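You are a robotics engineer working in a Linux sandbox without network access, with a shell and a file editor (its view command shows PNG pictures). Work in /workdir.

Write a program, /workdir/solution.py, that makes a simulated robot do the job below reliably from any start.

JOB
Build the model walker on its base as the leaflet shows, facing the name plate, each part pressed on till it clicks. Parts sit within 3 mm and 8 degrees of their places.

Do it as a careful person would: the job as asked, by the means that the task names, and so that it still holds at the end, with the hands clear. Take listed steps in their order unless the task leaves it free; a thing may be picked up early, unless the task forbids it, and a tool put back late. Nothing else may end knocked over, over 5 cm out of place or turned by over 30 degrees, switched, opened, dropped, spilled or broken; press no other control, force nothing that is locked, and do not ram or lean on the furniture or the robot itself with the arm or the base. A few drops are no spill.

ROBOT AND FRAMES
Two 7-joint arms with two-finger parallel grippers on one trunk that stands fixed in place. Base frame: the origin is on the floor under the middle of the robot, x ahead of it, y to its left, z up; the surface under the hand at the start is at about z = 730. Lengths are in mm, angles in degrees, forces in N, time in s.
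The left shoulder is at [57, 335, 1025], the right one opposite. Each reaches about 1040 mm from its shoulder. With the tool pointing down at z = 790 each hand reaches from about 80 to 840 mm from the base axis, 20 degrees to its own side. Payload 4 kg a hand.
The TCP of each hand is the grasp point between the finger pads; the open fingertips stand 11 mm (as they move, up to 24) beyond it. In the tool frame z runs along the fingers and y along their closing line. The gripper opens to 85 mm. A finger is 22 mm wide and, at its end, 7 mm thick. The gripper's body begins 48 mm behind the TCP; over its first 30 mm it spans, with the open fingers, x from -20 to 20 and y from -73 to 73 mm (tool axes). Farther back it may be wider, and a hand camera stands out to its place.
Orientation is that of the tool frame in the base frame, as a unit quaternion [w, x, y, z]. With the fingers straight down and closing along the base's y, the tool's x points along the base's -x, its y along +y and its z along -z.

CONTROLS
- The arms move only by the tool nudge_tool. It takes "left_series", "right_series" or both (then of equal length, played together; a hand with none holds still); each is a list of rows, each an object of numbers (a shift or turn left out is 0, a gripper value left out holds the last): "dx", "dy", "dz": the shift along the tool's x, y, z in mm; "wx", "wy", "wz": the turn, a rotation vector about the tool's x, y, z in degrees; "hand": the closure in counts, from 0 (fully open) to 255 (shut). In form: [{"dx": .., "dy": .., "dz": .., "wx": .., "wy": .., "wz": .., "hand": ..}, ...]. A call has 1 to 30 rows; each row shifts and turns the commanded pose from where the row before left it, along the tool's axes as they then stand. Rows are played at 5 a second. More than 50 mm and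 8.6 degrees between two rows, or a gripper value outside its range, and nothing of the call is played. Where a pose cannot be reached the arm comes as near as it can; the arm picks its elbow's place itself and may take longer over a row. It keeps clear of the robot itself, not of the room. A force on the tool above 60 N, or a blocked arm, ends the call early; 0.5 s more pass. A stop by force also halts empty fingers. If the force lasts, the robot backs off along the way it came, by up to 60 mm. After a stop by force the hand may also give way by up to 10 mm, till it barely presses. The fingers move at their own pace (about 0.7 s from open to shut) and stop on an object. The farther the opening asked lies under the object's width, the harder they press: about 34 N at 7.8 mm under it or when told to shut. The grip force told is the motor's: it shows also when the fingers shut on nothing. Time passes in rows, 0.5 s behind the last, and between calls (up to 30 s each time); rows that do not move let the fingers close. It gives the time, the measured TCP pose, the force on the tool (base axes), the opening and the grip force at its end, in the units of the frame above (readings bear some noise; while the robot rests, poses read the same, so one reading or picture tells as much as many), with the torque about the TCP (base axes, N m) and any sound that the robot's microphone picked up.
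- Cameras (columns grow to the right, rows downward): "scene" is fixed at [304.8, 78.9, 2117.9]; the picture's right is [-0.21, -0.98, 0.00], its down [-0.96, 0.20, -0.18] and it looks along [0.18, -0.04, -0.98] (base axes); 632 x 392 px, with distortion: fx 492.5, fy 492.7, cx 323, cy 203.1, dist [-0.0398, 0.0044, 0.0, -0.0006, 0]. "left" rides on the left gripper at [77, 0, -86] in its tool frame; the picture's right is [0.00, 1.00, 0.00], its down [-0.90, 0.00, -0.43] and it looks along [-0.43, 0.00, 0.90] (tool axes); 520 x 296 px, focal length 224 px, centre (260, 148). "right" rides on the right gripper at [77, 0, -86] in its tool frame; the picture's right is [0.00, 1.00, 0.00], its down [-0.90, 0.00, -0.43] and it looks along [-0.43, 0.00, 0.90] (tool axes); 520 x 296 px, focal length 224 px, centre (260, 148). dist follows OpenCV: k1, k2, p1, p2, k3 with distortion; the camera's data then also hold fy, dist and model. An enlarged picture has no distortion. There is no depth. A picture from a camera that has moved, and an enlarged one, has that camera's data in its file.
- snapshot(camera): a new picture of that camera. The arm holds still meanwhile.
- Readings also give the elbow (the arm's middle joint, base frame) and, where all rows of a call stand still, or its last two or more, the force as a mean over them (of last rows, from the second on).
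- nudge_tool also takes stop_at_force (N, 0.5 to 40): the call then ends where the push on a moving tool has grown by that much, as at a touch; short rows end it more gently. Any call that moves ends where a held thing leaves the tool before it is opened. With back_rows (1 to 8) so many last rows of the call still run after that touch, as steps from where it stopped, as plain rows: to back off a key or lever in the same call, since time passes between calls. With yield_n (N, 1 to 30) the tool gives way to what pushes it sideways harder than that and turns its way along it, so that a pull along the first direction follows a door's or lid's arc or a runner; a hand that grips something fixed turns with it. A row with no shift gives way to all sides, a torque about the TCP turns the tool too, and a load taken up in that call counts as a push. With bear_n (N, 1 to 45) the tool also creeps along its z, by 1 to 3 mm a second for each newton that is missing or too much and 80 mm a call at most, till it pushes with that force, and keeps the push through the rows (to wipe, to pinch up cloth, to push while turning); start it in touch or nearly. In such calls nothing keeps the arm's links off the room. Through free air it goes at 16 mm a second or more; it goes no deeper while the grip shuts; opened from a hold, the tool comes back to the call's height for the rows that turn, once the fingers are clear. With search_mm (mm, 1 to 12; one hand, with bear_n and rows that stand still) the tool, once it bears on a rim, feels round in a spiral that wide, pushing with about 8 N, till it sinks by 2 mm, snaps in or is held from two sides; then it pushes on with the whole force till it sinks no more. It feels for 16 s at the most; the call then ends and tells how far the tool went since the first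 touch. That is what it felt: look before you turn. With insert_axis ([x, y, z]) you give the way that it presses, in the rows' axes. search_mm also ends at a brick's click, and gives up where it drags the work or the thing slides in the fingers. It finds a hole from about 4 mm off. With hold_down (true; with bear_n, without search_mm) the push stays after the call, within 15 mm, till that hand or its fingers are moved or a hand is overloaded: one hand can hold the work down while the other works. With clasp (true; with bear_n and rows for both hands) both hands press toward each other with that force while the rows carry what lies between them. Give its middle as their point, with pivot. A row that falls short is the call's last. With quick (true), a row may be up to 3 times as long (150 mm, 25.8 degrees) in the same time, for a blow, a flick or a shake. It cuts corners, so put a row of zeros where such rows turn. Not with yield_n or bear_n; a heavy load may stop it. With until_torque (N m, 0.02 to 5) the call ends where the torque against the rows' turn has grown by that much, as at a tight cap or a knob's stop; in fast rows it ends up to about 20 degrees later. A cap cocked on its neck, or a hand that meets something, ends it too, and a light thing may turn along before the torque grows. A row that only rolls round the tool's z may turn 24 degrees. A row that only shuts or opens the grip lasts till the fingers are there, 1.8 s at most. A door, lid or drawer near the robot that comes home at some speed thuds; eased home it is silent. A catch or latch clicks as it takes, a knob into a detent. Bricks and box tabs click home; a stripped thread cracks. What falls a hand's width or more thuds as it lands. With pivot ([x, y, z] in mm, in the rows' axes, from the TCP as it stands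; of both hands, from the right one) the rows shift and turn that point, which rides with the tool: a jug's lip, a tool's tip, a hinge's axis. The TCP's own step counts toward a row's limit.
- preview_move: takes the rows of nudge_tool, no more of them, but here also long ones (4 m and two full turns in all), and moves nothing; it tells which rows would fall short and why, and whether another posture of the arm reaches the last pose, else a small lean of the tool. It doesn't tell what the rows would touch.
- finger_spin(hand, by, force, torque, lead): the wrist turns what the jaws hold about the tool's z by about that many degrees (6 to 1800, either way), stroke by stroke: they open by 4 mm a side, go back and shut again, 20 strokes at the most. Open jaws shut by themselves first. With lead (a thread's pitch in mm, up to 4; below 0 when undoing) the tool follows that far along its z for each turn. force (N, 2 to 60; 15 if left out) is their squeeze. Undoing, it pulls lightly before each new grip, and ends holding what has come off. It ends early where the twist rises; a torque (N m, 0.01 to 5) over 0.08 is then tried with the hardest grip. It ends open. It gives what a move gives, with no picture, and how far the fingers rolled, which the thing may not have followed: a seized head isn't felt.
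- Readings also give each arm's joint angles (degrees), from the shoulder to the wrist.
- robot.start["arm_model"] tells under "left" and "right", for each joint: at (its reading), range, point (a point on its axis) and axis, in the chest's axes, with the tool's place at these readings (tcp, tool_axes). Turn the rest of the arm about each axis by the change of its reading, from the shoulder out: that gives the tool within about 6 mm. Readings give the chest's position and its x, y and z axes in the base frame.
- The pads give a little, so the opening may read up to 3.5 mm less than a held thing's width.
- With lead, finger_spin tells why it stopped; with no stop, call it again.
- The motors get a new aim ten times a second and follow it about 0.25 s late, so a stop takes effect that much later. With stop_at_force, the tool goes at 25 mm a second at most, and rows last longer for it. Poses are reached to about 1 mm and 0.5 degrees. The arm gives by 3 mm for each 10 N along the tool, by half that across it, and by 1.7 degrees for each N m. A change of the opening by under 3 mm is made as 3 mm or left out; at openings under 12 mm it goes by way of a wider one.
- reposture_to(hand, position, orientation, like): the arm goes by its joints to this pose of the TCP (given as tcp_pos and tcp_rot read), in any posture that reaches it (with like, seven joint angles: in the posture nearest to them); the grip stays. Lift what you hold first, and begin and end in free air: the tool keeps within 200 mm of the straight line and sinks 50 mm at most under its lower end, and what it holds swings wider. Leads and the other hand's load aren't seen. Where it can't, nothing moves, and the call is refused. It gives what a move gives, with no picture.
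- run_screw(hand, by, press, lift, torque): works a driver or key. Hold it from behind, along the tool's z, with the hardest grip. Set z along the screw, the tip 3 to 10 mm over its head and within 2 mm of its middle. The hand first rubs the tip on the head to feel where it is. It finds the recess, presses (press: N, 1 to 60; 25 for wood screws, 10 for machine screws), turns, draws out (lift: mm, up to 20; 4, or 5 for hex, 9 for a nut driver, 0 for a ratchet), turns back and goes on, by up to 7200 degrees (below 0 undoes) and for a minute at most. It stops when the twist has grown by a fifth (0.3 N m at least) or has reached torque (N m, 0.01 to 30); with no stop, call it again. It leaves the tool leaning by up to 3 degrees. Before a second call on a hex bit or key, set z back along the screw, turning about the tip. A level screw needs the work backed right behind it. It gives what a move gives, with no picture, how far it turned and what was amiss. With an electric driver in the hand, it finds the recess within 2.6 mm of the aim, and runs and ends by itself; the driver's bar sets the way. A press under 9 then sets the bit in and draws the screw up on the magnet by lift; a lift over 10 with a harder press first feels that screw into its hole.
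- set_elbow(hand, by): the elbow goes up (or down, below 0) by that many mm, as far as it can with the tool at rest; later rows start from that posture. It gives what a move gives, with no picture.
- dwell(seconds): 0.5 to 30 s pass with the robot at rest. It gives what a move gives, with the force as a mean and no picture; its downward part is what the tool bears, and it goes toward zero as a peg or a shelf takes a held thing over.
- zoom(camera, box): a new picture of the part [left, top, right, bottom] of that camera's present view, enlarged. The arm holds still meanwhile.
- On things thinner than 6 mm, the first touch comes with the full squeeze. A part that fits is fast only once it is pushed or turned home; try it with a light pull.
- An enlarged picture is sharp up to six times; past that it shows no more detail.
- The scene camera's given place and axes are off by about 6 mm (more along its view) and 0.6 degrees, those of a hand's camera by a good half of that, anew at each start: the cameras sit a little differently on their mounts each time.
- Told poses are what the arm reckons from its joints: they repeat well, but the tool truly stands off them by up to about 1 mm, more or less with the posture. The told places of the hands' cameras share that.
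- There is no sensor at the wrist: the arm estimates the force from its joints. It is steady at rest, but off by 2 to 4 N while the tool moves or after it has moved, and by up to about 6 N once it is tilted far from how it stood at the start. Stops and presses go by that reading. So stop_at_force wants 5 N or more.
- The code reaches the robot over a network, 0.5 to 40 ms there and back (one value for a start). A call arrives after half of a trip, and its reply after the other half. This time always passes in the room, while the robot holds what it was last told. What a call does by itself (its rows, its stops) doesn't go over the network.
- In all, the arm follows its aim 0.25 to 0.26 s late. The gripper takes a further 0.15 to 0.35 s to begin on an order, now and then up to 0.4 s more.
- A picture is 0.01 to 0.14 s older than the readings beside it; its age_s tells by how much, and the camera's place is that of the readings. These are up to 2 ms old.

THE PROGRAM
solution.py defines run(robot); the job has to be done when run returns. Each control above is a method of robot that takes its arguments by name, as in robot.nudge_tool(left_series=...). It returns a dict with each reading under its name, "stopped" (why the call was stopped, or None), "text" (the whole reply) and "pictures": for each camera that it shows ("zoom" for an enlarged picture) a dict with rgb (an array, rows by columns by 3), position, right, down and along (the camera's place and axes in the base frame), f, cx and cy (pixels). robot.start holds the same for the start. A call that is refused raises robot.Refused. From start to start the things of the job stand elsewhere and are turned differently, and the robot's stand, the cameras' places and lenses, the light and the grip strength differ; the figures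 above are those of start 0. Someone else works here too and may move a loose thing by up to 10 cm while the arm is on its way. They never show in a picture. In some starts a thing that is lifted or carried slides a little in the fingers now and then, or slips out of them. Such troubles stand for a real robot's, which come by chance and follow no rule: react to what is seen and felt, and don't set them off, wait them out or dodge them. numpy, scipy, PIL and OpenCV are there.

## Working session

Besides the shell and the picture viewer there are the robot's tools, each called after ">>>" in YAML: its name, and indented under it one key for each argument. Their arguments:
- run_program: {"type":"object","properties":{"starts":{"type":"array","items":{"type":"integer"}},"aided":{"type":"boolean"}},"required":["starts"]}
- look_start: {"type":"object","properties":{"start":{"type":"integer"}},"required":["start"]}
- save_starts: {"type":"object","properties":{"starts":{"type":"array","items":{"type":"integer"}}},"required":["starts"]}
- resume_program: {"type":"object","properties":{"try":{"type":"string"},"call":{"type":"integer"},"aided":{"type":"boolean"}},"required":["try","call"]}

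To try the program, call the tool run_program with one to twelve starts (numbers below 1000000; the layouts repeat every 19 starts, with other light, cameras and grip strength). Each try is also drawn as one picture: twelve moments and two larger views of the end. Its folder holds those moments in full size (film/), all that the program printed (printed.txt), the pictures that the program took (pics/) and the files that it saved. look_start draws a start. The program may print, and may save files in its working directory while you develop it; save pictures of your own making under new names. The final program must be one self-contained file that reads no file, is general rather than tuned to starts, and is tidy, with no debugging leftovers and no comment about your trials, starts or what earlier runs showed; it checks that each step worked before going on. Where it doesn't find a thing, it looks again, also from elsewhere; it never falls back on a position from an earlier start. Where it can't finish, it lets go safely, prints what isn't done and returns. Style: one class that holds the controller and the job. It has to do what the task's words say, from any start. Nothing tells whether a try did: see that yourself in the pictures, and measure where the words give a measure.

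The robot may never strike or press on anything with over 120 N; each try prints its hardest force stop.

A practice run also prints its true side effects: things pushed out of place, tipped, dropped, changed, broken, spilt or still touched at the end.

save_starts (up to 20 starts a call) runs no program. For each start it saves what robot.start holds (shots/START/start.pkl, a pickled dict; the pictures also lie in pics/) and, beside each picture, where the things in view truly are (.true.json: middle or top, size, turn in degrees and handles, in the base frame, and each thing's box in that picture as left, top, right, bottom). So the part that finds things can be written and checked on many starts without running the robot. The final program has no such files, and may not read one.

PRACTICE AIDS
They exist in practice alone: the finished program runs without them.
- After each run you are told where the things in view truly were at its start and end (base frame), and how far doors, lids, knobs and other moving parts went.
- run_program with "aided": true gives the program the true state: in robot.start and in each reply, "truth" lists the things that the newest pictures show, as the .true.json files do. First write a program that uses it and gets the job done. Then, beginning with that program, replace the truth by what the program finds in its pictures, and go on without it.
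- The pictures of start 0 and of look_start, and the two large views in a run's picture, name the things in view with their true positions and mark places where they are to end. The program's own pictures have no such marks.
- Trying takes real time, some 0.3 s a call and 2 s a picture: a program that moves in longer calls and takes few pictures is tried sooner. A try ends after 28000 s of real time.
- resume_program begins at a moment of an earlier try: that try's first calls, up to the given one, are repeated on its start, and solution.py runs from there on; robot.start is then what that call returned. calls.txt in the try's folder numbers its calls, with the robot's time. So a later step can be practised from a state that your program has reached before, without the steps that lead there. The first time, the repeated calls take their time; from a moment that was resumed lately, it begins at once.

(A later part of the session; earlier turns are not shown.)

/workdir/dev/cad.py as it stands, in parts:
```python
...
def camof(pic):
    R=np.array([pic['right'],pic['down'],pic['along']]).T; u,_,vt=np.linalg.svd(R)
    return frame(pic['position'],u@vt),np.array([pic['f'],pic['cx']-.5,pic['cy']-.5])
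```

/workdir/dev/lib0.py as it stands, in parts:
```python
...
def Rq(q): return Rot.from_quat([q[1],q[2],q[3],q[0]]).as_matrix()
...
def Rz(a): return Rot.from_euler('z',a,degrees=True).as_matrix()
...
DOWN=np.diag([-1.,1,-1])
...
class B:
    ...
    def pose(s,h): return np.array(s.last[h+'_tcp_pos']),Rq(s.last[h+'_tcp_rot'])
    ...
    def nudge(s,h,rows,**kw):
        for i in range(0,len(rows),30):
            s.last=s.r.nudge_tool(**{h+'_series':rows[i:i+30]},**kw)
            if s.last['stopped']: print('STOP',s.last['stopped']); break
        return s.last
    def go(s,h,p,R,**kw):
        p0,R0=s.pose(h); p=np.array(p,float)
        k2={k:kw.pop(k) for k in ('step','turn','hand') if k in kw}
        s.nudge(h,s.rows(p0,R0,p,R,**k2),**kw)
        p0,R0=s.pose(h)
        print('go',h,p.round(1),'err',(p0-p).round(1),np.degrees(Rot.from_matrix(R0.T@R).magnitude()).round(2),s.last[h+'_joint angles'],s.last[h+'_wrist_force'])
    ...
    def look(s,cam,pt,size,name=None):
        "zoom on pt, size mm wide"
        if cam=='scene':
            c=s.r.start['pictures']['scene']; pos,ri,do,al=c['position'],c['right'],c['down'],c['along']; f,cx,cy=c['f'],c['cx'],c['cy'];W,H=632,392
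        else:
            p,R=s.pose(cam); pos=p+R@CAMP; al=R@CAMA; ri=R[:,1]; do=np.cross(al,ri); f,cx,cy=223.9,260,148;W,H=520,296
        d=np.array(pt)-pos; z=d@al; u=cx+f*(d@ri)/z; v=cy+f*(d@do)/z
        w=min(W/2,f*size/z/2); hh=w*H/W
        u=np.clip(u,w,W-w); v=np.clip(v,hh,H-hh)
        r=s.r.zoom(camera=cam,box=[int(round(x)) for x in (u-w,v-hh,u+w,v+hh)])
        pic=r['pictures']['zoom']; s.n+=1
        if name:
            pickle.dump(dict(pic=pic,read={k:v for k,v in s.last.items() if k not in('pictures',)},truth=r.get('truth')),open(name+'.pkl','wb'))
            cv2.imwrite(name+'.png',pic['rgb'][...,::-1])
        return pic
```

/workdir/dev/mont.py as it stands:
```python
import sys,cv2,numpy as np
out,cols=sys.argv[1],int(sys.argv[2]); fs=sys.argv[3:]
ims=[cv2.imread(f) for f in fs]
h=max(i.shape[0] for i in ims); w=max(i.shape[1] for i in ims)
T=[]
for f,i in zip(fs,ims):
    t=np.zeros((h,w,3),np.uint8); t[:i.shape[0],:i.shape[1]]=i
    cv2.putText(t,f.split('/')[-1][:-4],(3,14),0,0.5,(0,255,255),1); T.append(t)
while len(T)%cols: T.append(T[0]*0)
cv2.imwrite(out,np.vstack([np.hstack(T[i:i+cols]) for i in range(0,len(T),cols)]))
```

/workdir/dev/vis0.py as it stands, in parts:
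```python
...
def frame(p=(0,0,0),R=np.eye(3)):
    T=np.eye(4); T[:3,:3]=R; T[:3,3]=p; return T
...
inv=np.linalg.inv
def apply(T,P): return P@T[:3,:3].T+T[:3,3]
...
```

View /tmp/m.png

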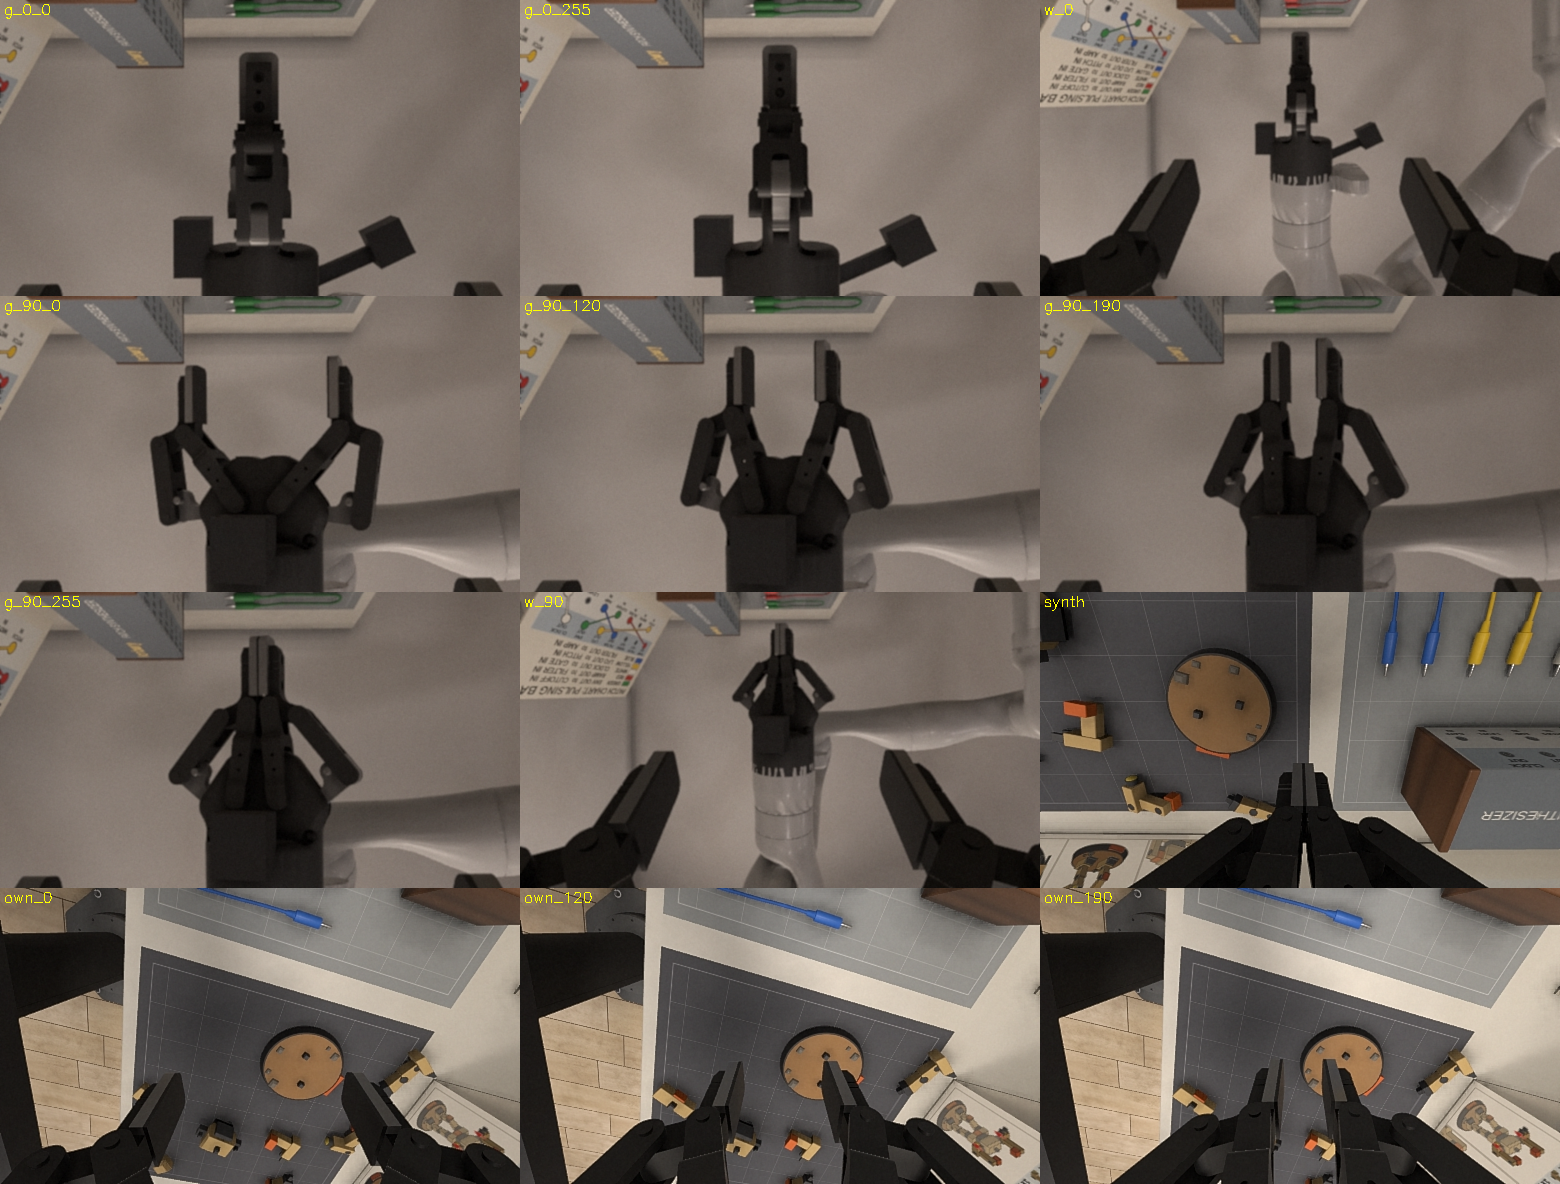

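```bash
cd /workdir/dev; cat > /tmp/r.py <<'E'
import sys; sys.path.insert(0,'.')
from cad import *
import json
T=[]
for s in range(19):
    d=pickle.load(open(f'../shots/{s}/start.pkl','rb')); p=d['pictures']['scene']; C,K=camof(p)
    bl=[t for f in glob.glob(f'../shots/{s}/pics/*.true.json') for t in json.load(open(f))['things'] if t['name']=='blue patch lead'][0]['centre']
    ox,oy=bl[0]-454,bl[1]-286
    X,Y=np.meshgrid(np.arange(1000,300,-2.),np.arange(380,-420,-2.),indexing='ij')
    P=apply(inv(C),np.c_[X.ravel()+ox,Y.ravel()+oy,np.full(X.size,730)]); n=P[:,:2]/P[:,2:]; r2=(n**2).sum(1)[:,None]; k=p.get('dist',[0,0])
    uv=(n*(1+k[0]*r2+k[1]*r2**2)*K[0]+K[1:]).reshape(X.shape+(2,)).astype(np.float32)
    im=cv2.remap(p['rgb'][...,::-1].copy(),uv[...,0],uv[...,1],1)
    for x in (400,800): cv2.line(im,(0,(1000-x)//2),(400,(1000-x)//2),(0,255,0),1)
    for y in (-200,200): cv2.line(im,((380-y)//2,0),((380-y)//2,400),(0,255,0),1)
    cv2.putText(im,f'{s} {ox:.0f} {oy:.0f}',(3,340),0,.6,(0,255,255),2); T.append(im)
T.append(T[0]*0)
cv2.imwrite('/tmp/m.png',np.vstack([np.hstack(T[i:i+5]) for i in range(0,20,5)]))
print(p.keys())
E
python3 /tmp/r.py
```

```text
dict_keys(['position', 'right', 'down', 'along', 'f', 'cx', 'cy', 'fy', 'dist', 'model', 'age_s', 'rgb'])
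```

View /tmp/m.png

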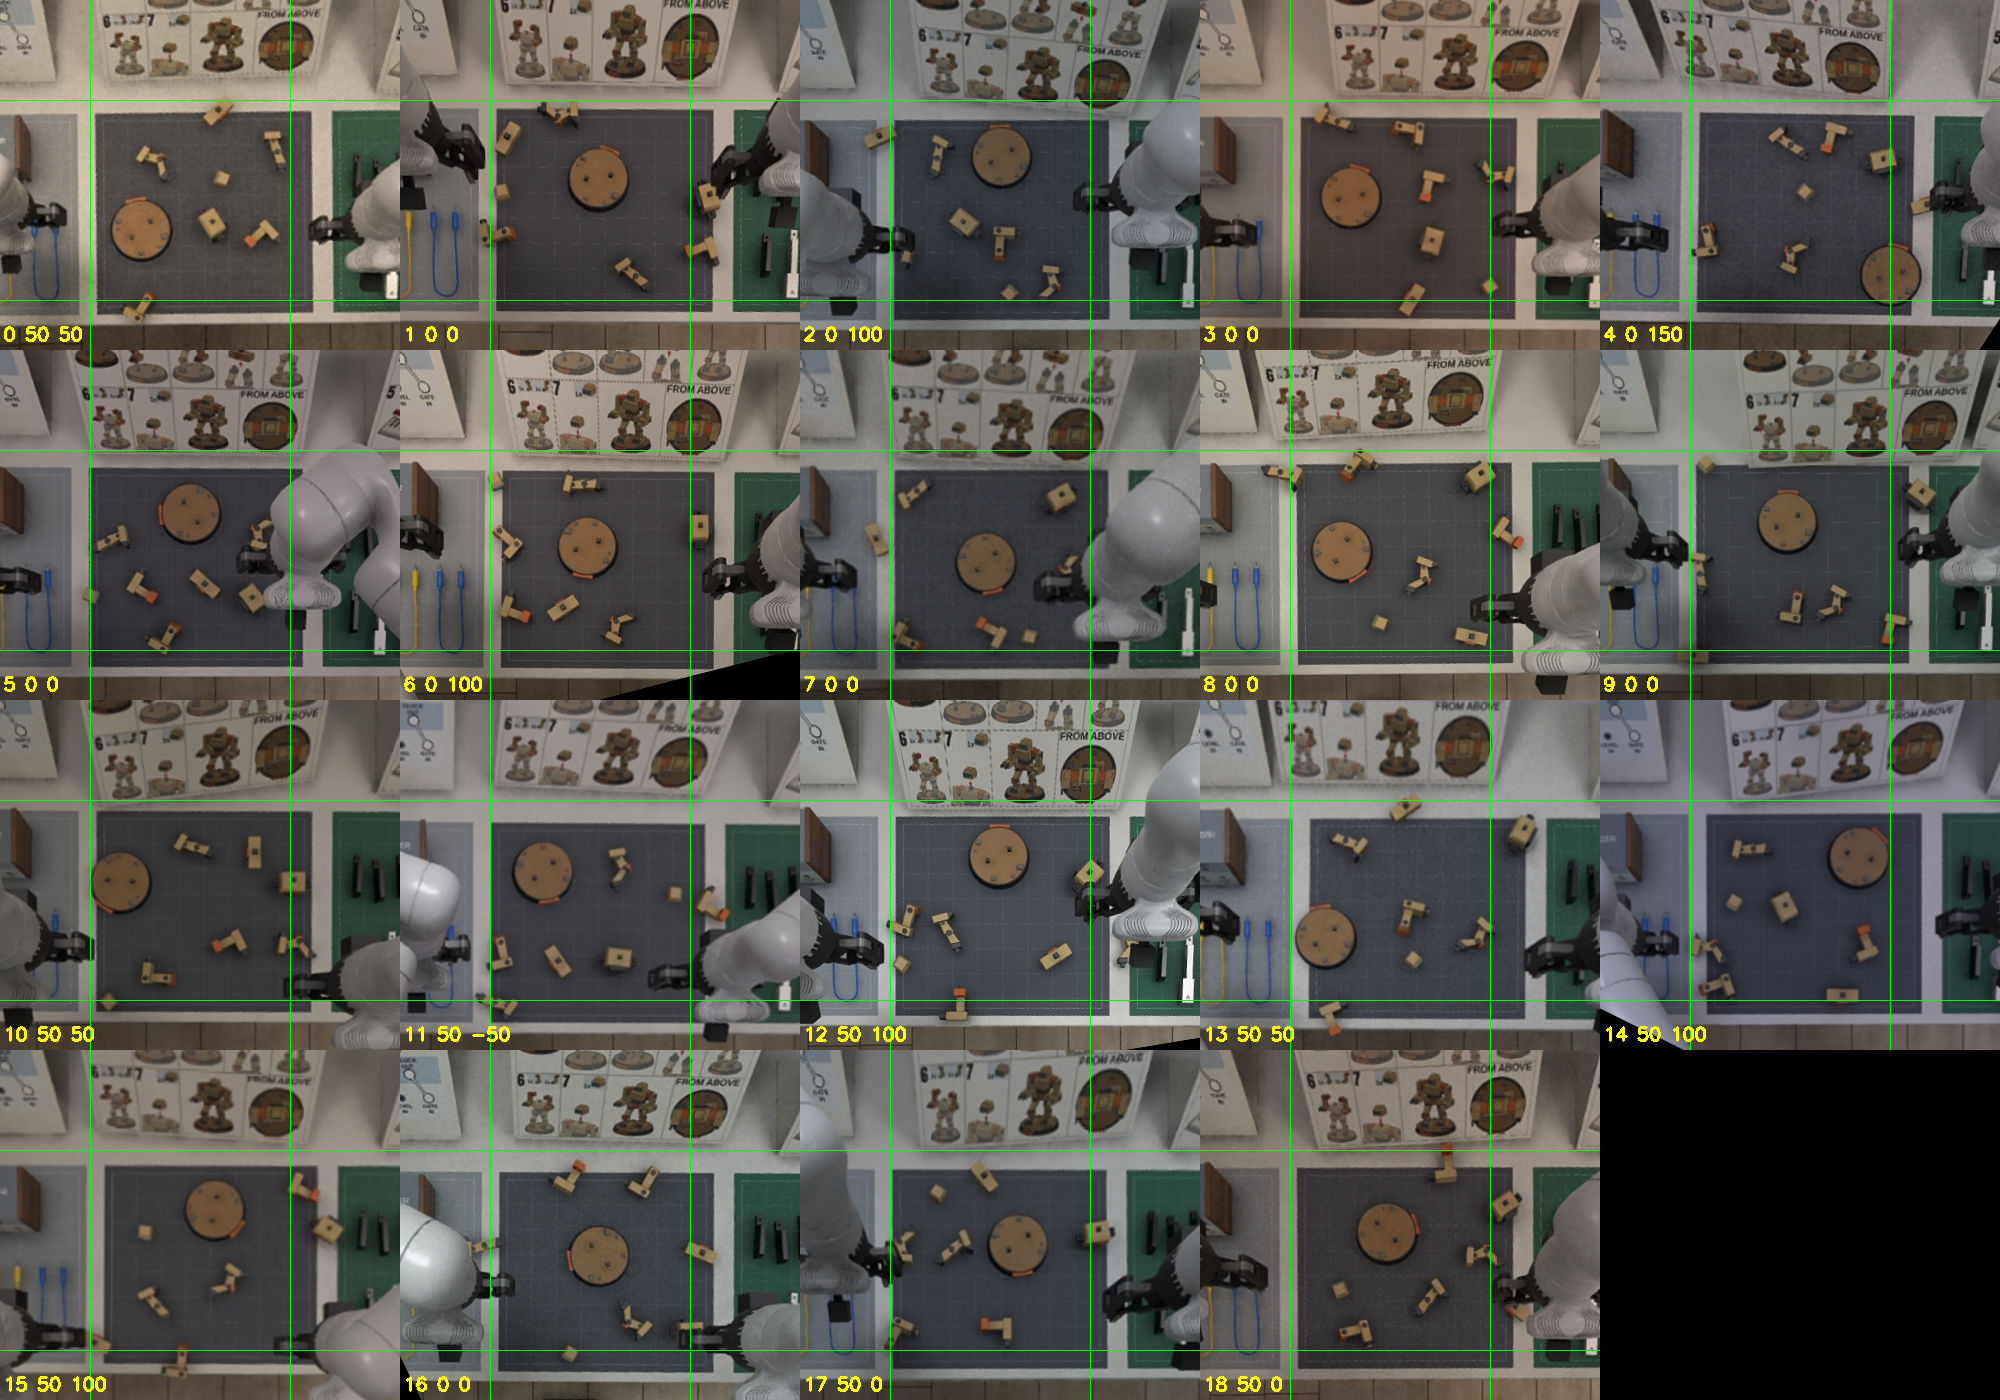

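```bash
cd /workdir; python3 - <<'E'
import sys; sys.path.insert(0,'dev')
from cad import *
exec(open('dev/lib0.py').read())
for s in range(0,19,3):
    d=pickle.load(open(f'shots/{s}/start.pkl','rb'))
    for h in('left','right'):
        M=inv(frame(d[h+'_tcp_pos'],Rq(d[h+'_tcp_rot'])))@camof(d['pictures'][h])[0]; print(M[:3,3],M[:3,2].round(4)*100,end=' ')
    print()
p=pickle.load(open('runs/007_start3/synth.pkl','rb'))['pic']; C,K=camof(p)
def ray(u,v): return C[:3,:3]@np.array([(u-K[1])/K[0],(v-K[2])/K[0],1])
def at(u,v,ax,val): d=ray(u,v); return C[:3,3]+d*(val-C[ax,3])/d[ax]
a=at(1416-1040,728-592,2,730); b=at(1402-1040,792-592,2,730); print(a,b,at(1480-1040,770-592,1,a[1]),at(1452-1040,850-592,1,a[1]))
E
cat > dev/e5.py <<'E'
def brief(r,h='right'):
    return (round(r['time_s'],1),r[h+'_tcp_pos'],r[h+'_wrist_force'],r[h+'_finger_gap'],r[h+'_gripper_force'],r['stopped'],{k:v for k,v in r.items() if not k.startswith(('left','right','chest','text','time','truth','pictures','stopped'))})
def run(robot):
    b=B(robot)
    b.go('left',[330,500,1080],DOWN)
    for j,pos in enumerate(([520,20,900],[560,-20,1000])):
      b.go('right',pos,DOWN)
      for c in (0,100,190):
        b.nudge('right',[{'hand':c},{},{}])
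        g=b.last['right_finger_gap']/2
        for sgn in ((-1,1) if c<190 else (0,)):
            p,R=b.pose('right'); b.look('right',p+R@[0,sgn*(g+4),2],85,f'f_{j}_{c}_{sgn}')
    for d in ([1,0,0],[1,0,0],[.3,0,0],[.3,0,0],[-.5,0,0],[-.5,0,0],[-2,0,0],[0,.5,0],[0,.5,0],[0,-.5,0],[0,-.5,0],[0,0,5],[0,0,5],[0,0,0]):
        p,R=b.pose('right'); b.nudge('right',[dict(dx=d[0],dy=d[1],dz=d[2])]); p1=b.pose('right')[0]; b.last=robot.dwell(seconds=1); print(d,(R.T@(p1-p)).round(1),(R.T@(b.pose('right')[0]-p)).round(1))
    print(robot.preview_move(right_series=[{'dz':5}])['text'])
    H=np.array([433.1,-190.6,730]); R=Rz(35-90)@DOWN
    b.go('right',H+[0,0,80],R,hand=130); b.go('right',H+[0,0,27],R,step=10); b.go('right',H+[0,0,27],R)
    print(brief(b.nudge('right',[{'hand':255}])))
    b.go('right',H+[0,0,110],R); b.look('right',H+[0,0,90],110,'held')
    Tt=np.array([518.1,-72.0,730])+Rz(-15)@[0,-2.3,0]; R=Rz(-15-90)@DOWN
    b.go('right',Tt+[0,0,27+56],R);b.go('right',Tt+[0,0,27+56],R); b.look('right',Tt+[0,0,50],130,'hover')
    for i in range(22):
        print(brief(b.nudge('right',[{'dz':1}])))
        if b.last['right_wrist_force'][2]>35: break
    b.look('right',Tt+[0,0,50],130,'seated')
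    print(b.last['text'])
    for i in range(6): print(brief(b.nudge('right',[{'dz':-4}])))
    b.look('right',Tt+[0,0,50],130,'pulled')
E
cat dev/lib0.py dev/kin0.py dev/e5.py > solution.py
```

```text
[ 77.3   -0.03 -86.2 ] [-42.92  -0.1   90.32] [ 76.7   -0.45 -86.4 ] [-42.8   -0.06  90.38] 
[ 76.7   -0.17 -85.8 ] [-43.    -0.08  90.28] [ 76.43   0.6  -86.35] [-42.83   0.1   90.36] 
[ 76.93  -0.4  -86.05] [-43.01   0.06  90.28] [ 76.3  -0.1 -86.4] [-43.05   0.01  90.26] 
[ 77.23   0.1  -85.95] [-42.93  -0.11  90.32] [ 76.2   -0.73 -86.4 ] [-42.92  -0.09  90.32] 
[ 76.6   0.2 -86. ] [-42.93  -0.12  90.31] [ 77.3  -0.2 -86.4] [-42.96  -0.09  90.3 ] 
[ 76.97  -0.15 -85.75] [-43.     0.16  90.28] [ 76.3   -0.15 -86.4 ] [-42.87   0.19  90.35] 
[ 76.5   0.  -86.1] [-43.14  -0.06  90.22] [ 77.05   0.33 -86.61] [-43.     0.02  90.28] 
[634.66 318.8  730.  ] [733.11 321.58 730.  ] [627.47 318.8  834.83] [713.04 318.8  840.19]
```

>>> run_program:
  starts: [3]
  aided: true

```text
start 3: the program ran to its end; ended at 79 s after 87 calls; force stops 0; side effects: none; picture: runs/008_start3/film.png
truly, at the start (base frame, mm): model base middle [606.0, 84.0, 741.0], turned 73.0 degrees; bent model leg middle [653.0, -193.0, 740.0], turned 75.0 degrees; straight model leg middle [749.0, 110.0, 740.0], turned -125.0 degrees; model hip block middle [406.0, -38.0, 742.0], turned 148.0 degrees; model torso middle [518.0, -72.0, 755.0], turned -15.0 degrees; claw arm middle [623.0, -82.0, 745.0], turned 168.0 degrees; lamp arm middle [727.0, -25.0, 742.0], turned -95.0 degrees; model head middle [433.0, -191.0, 740.0], turned 35.0 degrees; black piano key middle [478.0, -346.0, 744.0], turned -93.0 degrees; blue patch lead middle [454.0, 286.0, 733.0]; blue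 plug middle [546.0, 265.0, 736.0], turned -90.0 degrees; blue plug middle [546.0, 307.0, 736.0], turned -90.0 degrees; black piano key middle [638.0, -331.0, 744.0], turned -93.0 degrees; yellow plug middle [546.0, 357.0, 736.0], turned -90.0 degrees; a piano key middle [459.0, -398.0, 738.0], turned -92.0 degrees; black piano key middle [628.0, -373.0, 744.0], turned -86.0 degrees
truly, at the end (base frame, mm): model base middle [606.0, 84.0, 741.0], turned 73.0 degrees; bent model leg middle [653.0, -193.0, 740.0], turned 75.0 degrees; straight model leg middle [749.0, 110.0, 740.0], turned -125.0 degrees; model hip block middle [406.0, -38.0, 742.0], turned 148.0 degrees; model torso middle [518.0, -72.0, 755.0], turned -15.0 degrees; claw arm middle [623.0, -82.0, 745.0], turned 168.0 degrees; lamp arm middle [727.0, -25.0, 742.0], turned -95.0 degrees; model head middle [496.0, -210.0, 740.0], turned 39.0 degrees; black piano key middle [478.0, -346.0, 744.0], turned -93.0 degrees; black piano key middle [638.0, -331.0, 744.0], turned -93.0 degrees; black piano key middle [628.0, -373.0, 744.0], turned -86.0 degrees; a piano key middle [459.0, -398.0, 738.0], turned -92.0 degrees; blue plug middle [546.0, 265.0, 736.0], turned -90.0 degrees; white patch lead middle [454.0, 471.0, 733.0]; black piano key middle [638.0, -419.0, 744.0], turned -88.0 degrees; blue patch lead middle [454.0, 286.0, 733.0]
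, 0.1, -0.1], 0.0, 18.8, None, {})
(61.4, [517.1, -73.3, 808.5], [-2.0, 0.5, 0.2], 0.0, 17.9, None, {})
(62.1, [517.0, -73.4, 807.4], [-2.2, 0.5, 0.5], 0.0, 18.5, None, {})
(62.9, [517.0, -73.5, 806.3], [-1.4, 0.8, 0.4], 0.0, 18.6, None, {})
(63.8, [516.9, -73.5, 805.2], [-0.9, 0.5, 0.2], 0.0, 18.9, None, {})
(64.5, [516.8, -73.5, 805.2], [-0.8, 0.4, 0.3], 0.0, 18.8, None, {})
(65.2, [517.1, -73.4, 804.7], [-1.3, -0.1, 2.6], 0.0, 18.3, None, {})
(66.0, [517.0, -73.4, 804.7], [-1.8, -0.4, 4.6], 0.0, 18.7, None, {})
(66.7, [517.2, -73.3, 804.7], [-2.4, -0.7, 6.3], 0.0, 24.4, None, {})
(67.4, [517.2, -73.3, 804.7], [-2.8, -1.0, 8.0], 0.0, 24.5, None, {})
(68.2, [517.1, -73.3, 804.7], [-3.4, -1.4, 10.0], 0.0, 24.8, None, {})
(68.9, [517.1, -73.3, 804.7], [-4.1, -1.8, 11.7], 0.0, 25.0, None, {})
(69.6, [517.1, -73.3, 804.7], [-4.5, -2.4, 13.6], 0.0, 24.8, None, {})
(70.4, [517.1, -73.3, 804.7], [-5.1, -2.4, 15.4], 0.0, 24.9, None, {})
(71.1, [517.1, -73.3, 804.7], [-5.5, -2.8, 17.0], 0.0, 24.8, None, {})
(71.8, [517.1, -73.3, 804.7], [-6.1, -3.1, 18.9], 0.0, 24.7, None, {})
(72.6, [517.1, -73.2, 804.7], [-6.6, -3.5, 20.7], 0.0, 24.9, None, {})
(73.3, [517.1, -73.2, 804.6], [-7.2, -3.8, 22.5], 0.0, 24.9, None, {})
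(74.0, [517.1, -73.2, 804.6], [-7.4, -4.1, 24.2], 0.0, 24.5, None, {})
time_s: 74.0
left_tcp_pos: [329.8, 499.9, 1080.2]
left_tcp_rot: [0.001, 0.001, 1.0, 0.0]
left_wrist_force: [0.0, -0.7, -1.4]
left_moment: [-0.07, 0.17, -0.19]
left_finger_gap: 85.2
left_gripper_force: 0.0
left_joint angles: [-97.3, 32.3, -102.7, 97.4, 31.4, 90.4, 172.7]
left_elbow: [19.0, 546.1, 1384.1]
right_tcp_pos: [517.1, -73.2, 804.6]
right_tcp_rot: [0.003, 0.792, 0.61, 0.002]
right_wrist_force: [-7.4, -4.1, 24.2]
right_moment: [-0.36, 0.08, -0.05]
right_finger_gap: 0.0
right_gripper_force: 24.5
right_joint angles: [21.8, 45.0, -12.7, 88.4, 12.5, 47.7, 35.9]
right_elbow: [337.0, -224.7, 1323.1]
right joints allow a turn about the tool's z of: [270.0, -170.0]
chest position: [-0.6, -0.1, 1024.8]
chest axes: [[1.0, 0.0, 0.0006], [0.0, 1.0, 0.0], [-0.0006, 0.0, 1.0]]
(74.8, [517.1, -73.2, 804.7], [-5.5, -2.8, 17.1], 0.0, 24.5, None, {})
(75.6, [517.2, -73.3, 804.7], [-3.3, -1.4, 9.8], 0.0, 24.5, None, {})
(76.3, [517.2, -73.3, 804.8], [-1.3, 0.0, 3.2], 0.0, 18.8, None, {})
(77.0, [517.1, -73.3, 808.0], [-0.6, 0.5, -1.5], 0.0, 18.8, None, {})
(77.8, [517.1, -73.4, 811.8], [-1.0, 0.6, -1.7], 0.0, 18.8, None, {})
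(78.5, [516.9, -73.7, 816.0], [-1.8, -0.3, -2.2], 0.0, 18.9, None, {})
```

```bash
cd /workdir; R=runs/008_start3; head -38 $R/printed.txt | cut -c1-200; python3 dev/mont.py /tmp/m.png 3 $R/f_0_*.png $R/{held,hover,seated,pulled}.png
```

```text
go left [ 330.  500. 1080.] err [ 0.1  0.  -0.6] 0.53 [-97.8, 32.4, -103.0, 97.6, 31.4, 90.0, 172.9] [1.0, -1.0, -2.2]
go right [520.  20. 900.] err [ 0.4 -1.  -0.3] 0.16 [18.0, 49.5, -40.7, 68.7, 31.4, 72.3, 122.4] [-0.4, 1.4, 0.3]
go right [ 560.  -20. 1000.] err [-0.5 -0.2  0.3] 0.23 [15.0, 46.4, -42.1, 54.4, 28.9, 87.8, 132.0] [-1.1, 0.3, 0.2]
[1, 0, 0] [ 1.4  0.1 -0. ] [1.3 0.1 0.1]
[1, 0, 0] [ 0.9  0.5 -0.1] [ 0.8  0.5 -0.1]
[0.3, 0, 0] [-0.1 -0.   0. ] [-0.1 -0.   0. ]
[0.3, 0, 0] [0. 0. 0.] [0. 0. 0.]
[-0.5, 0, 0] [0. 0. 0.] [0. 0. 0.]
[-0.5, 0, 0] [0. 0. 0.] [-1.  -0.1 -0.2]
[-2, 0, 0] [-1.3 -0.5  1. ] [-1.3 -0.5  0.8]
[0, 0.5, 0] [0. 0. 0.] [0. 0. 0.]
[0, 0.5, 0] [-0.4  1.   0.2] [-0.4  1.   0.1]
[0, -0.5, 0] [0. 0. 0.] [0. 0. 0.]
[0, -0.5, 0] [ 0.4 -1.1 -0.1] [ 0.4 -1.1 -0. ]
[0, 0, 5] [ 0.3 -0.2  4.7] [0.2 0.1 4.2]
[0, 0, 5] [-0.3  0.2  5.2] [-0.1  0.3  4.9]
[0, 0, 0] [ 0.  -0.   0.1] [0. 0. 0.]
every row is in reach
go right [ 433.1 -190.6  810. ] err [-0.6 -1.1  1. ] 0.31 [2.0, 35.2, -25.9, 113.3, 24.7, 37.2, 81.0] [-0.3, 1.3, 1.1]
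go right [ 433.1 -190.6  757. ] err [-0.5  0.3 -0.8] 0.12 [5.9, 41.5, -20.6, 115.5, 29.7, 28.0, 76.6] [-1.1, 1.5, 2.7]
go right [ 433.1 -190.6  757. ] err [0.8 0.4 0.7] 0.26 [5.8, 41.3, -20.7, 115.3, 29.6, 28.2, 76.8] [-1.8, 1.1, 2.0]
(54.1, [433.9, -190.1, 757.6], [-1.0, 1.2, 0.8], 0.0, 18.7, None, {})
go right [ 433.1 -190.6  840. ] err [ 0.1 -1.4 -0.3] 0.24 [-0.6, 32.0, -29.0, 112.1, 22.8, 41.2, 83.0] [0.4, 0.9, 0.5]
go right [517.5 -74.2 813. ] err [-0.2 -0.1 -0.8] 0.42 [21.1, 44.6, -13.2, 87.5, 11.8, 49.6, 36.7] [-1.2, 0.1, -0.3]
go right [517.5 -74.2 813. ] err [-0.4  1.   1.2] 0.24 [21.5, 44.2, -13.0, 87.9, 12.1, 49.2, 36.4] [-1.9, 0.2, -1.7]
(58.5, [517.3, -73.1, 812.9], [-2.1, 0.0, -0.9], 0.0, 18.2, None, {})
(59.2, [517.2, -73.2, 811.8], [-1.6, -0.2, -0.9], 0.0, 19.3, None, {})
(60.0, [517.1, -73.2, 810.7], [-2.0, 0.0, -0.5], 0.0, 19.2, None, {})
(60.7, [517.0, -73.2, 809.9], [-2.3, 0.1, -0.1], 0.0, 18.8, None, {})
(61.4, [517.1, -73.3, 808.5], [-2.0, 0.5, 0.2], 0.0, 17.9, None, {})
(62.1, [517.0, -73.4, 807.4], [-2.2, 0.5, 0.5], 0.0, 18.5, None, {})
(62.9, [517.0, -73.5, 806.3], [-1.4, 0.8, 0.4], 0.0, 18.6, None, {})
(63.8, [516.9, -73.5, 805.2], [-0.9, 0.5, 0.2], 0.0, 18.9, None, {})
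(64.5, [516.8, -73.5, 805.2], [-0.8, 0.4, 0.3], 0.0, 18.8, None, {})
(65.2, [517.1, -73.4, 804.7], [-1.3, -0.1, 2.6], 0.0, 18.3, None, {})
(66.0, [517.0, -73.4, 804.7], [-1.8, -0.4, 4.6], 0.0, 18.7, None, {})
(66.7, [517.2, -73.3, 804.7], [-2.4, -0.7, 6.3], 0.0, 24.4, None, {})
(67.4, [517.2, -73.3, 804.7], [-2.8, -1.0, 8.0], 0.0, 24.5, None, {})
```

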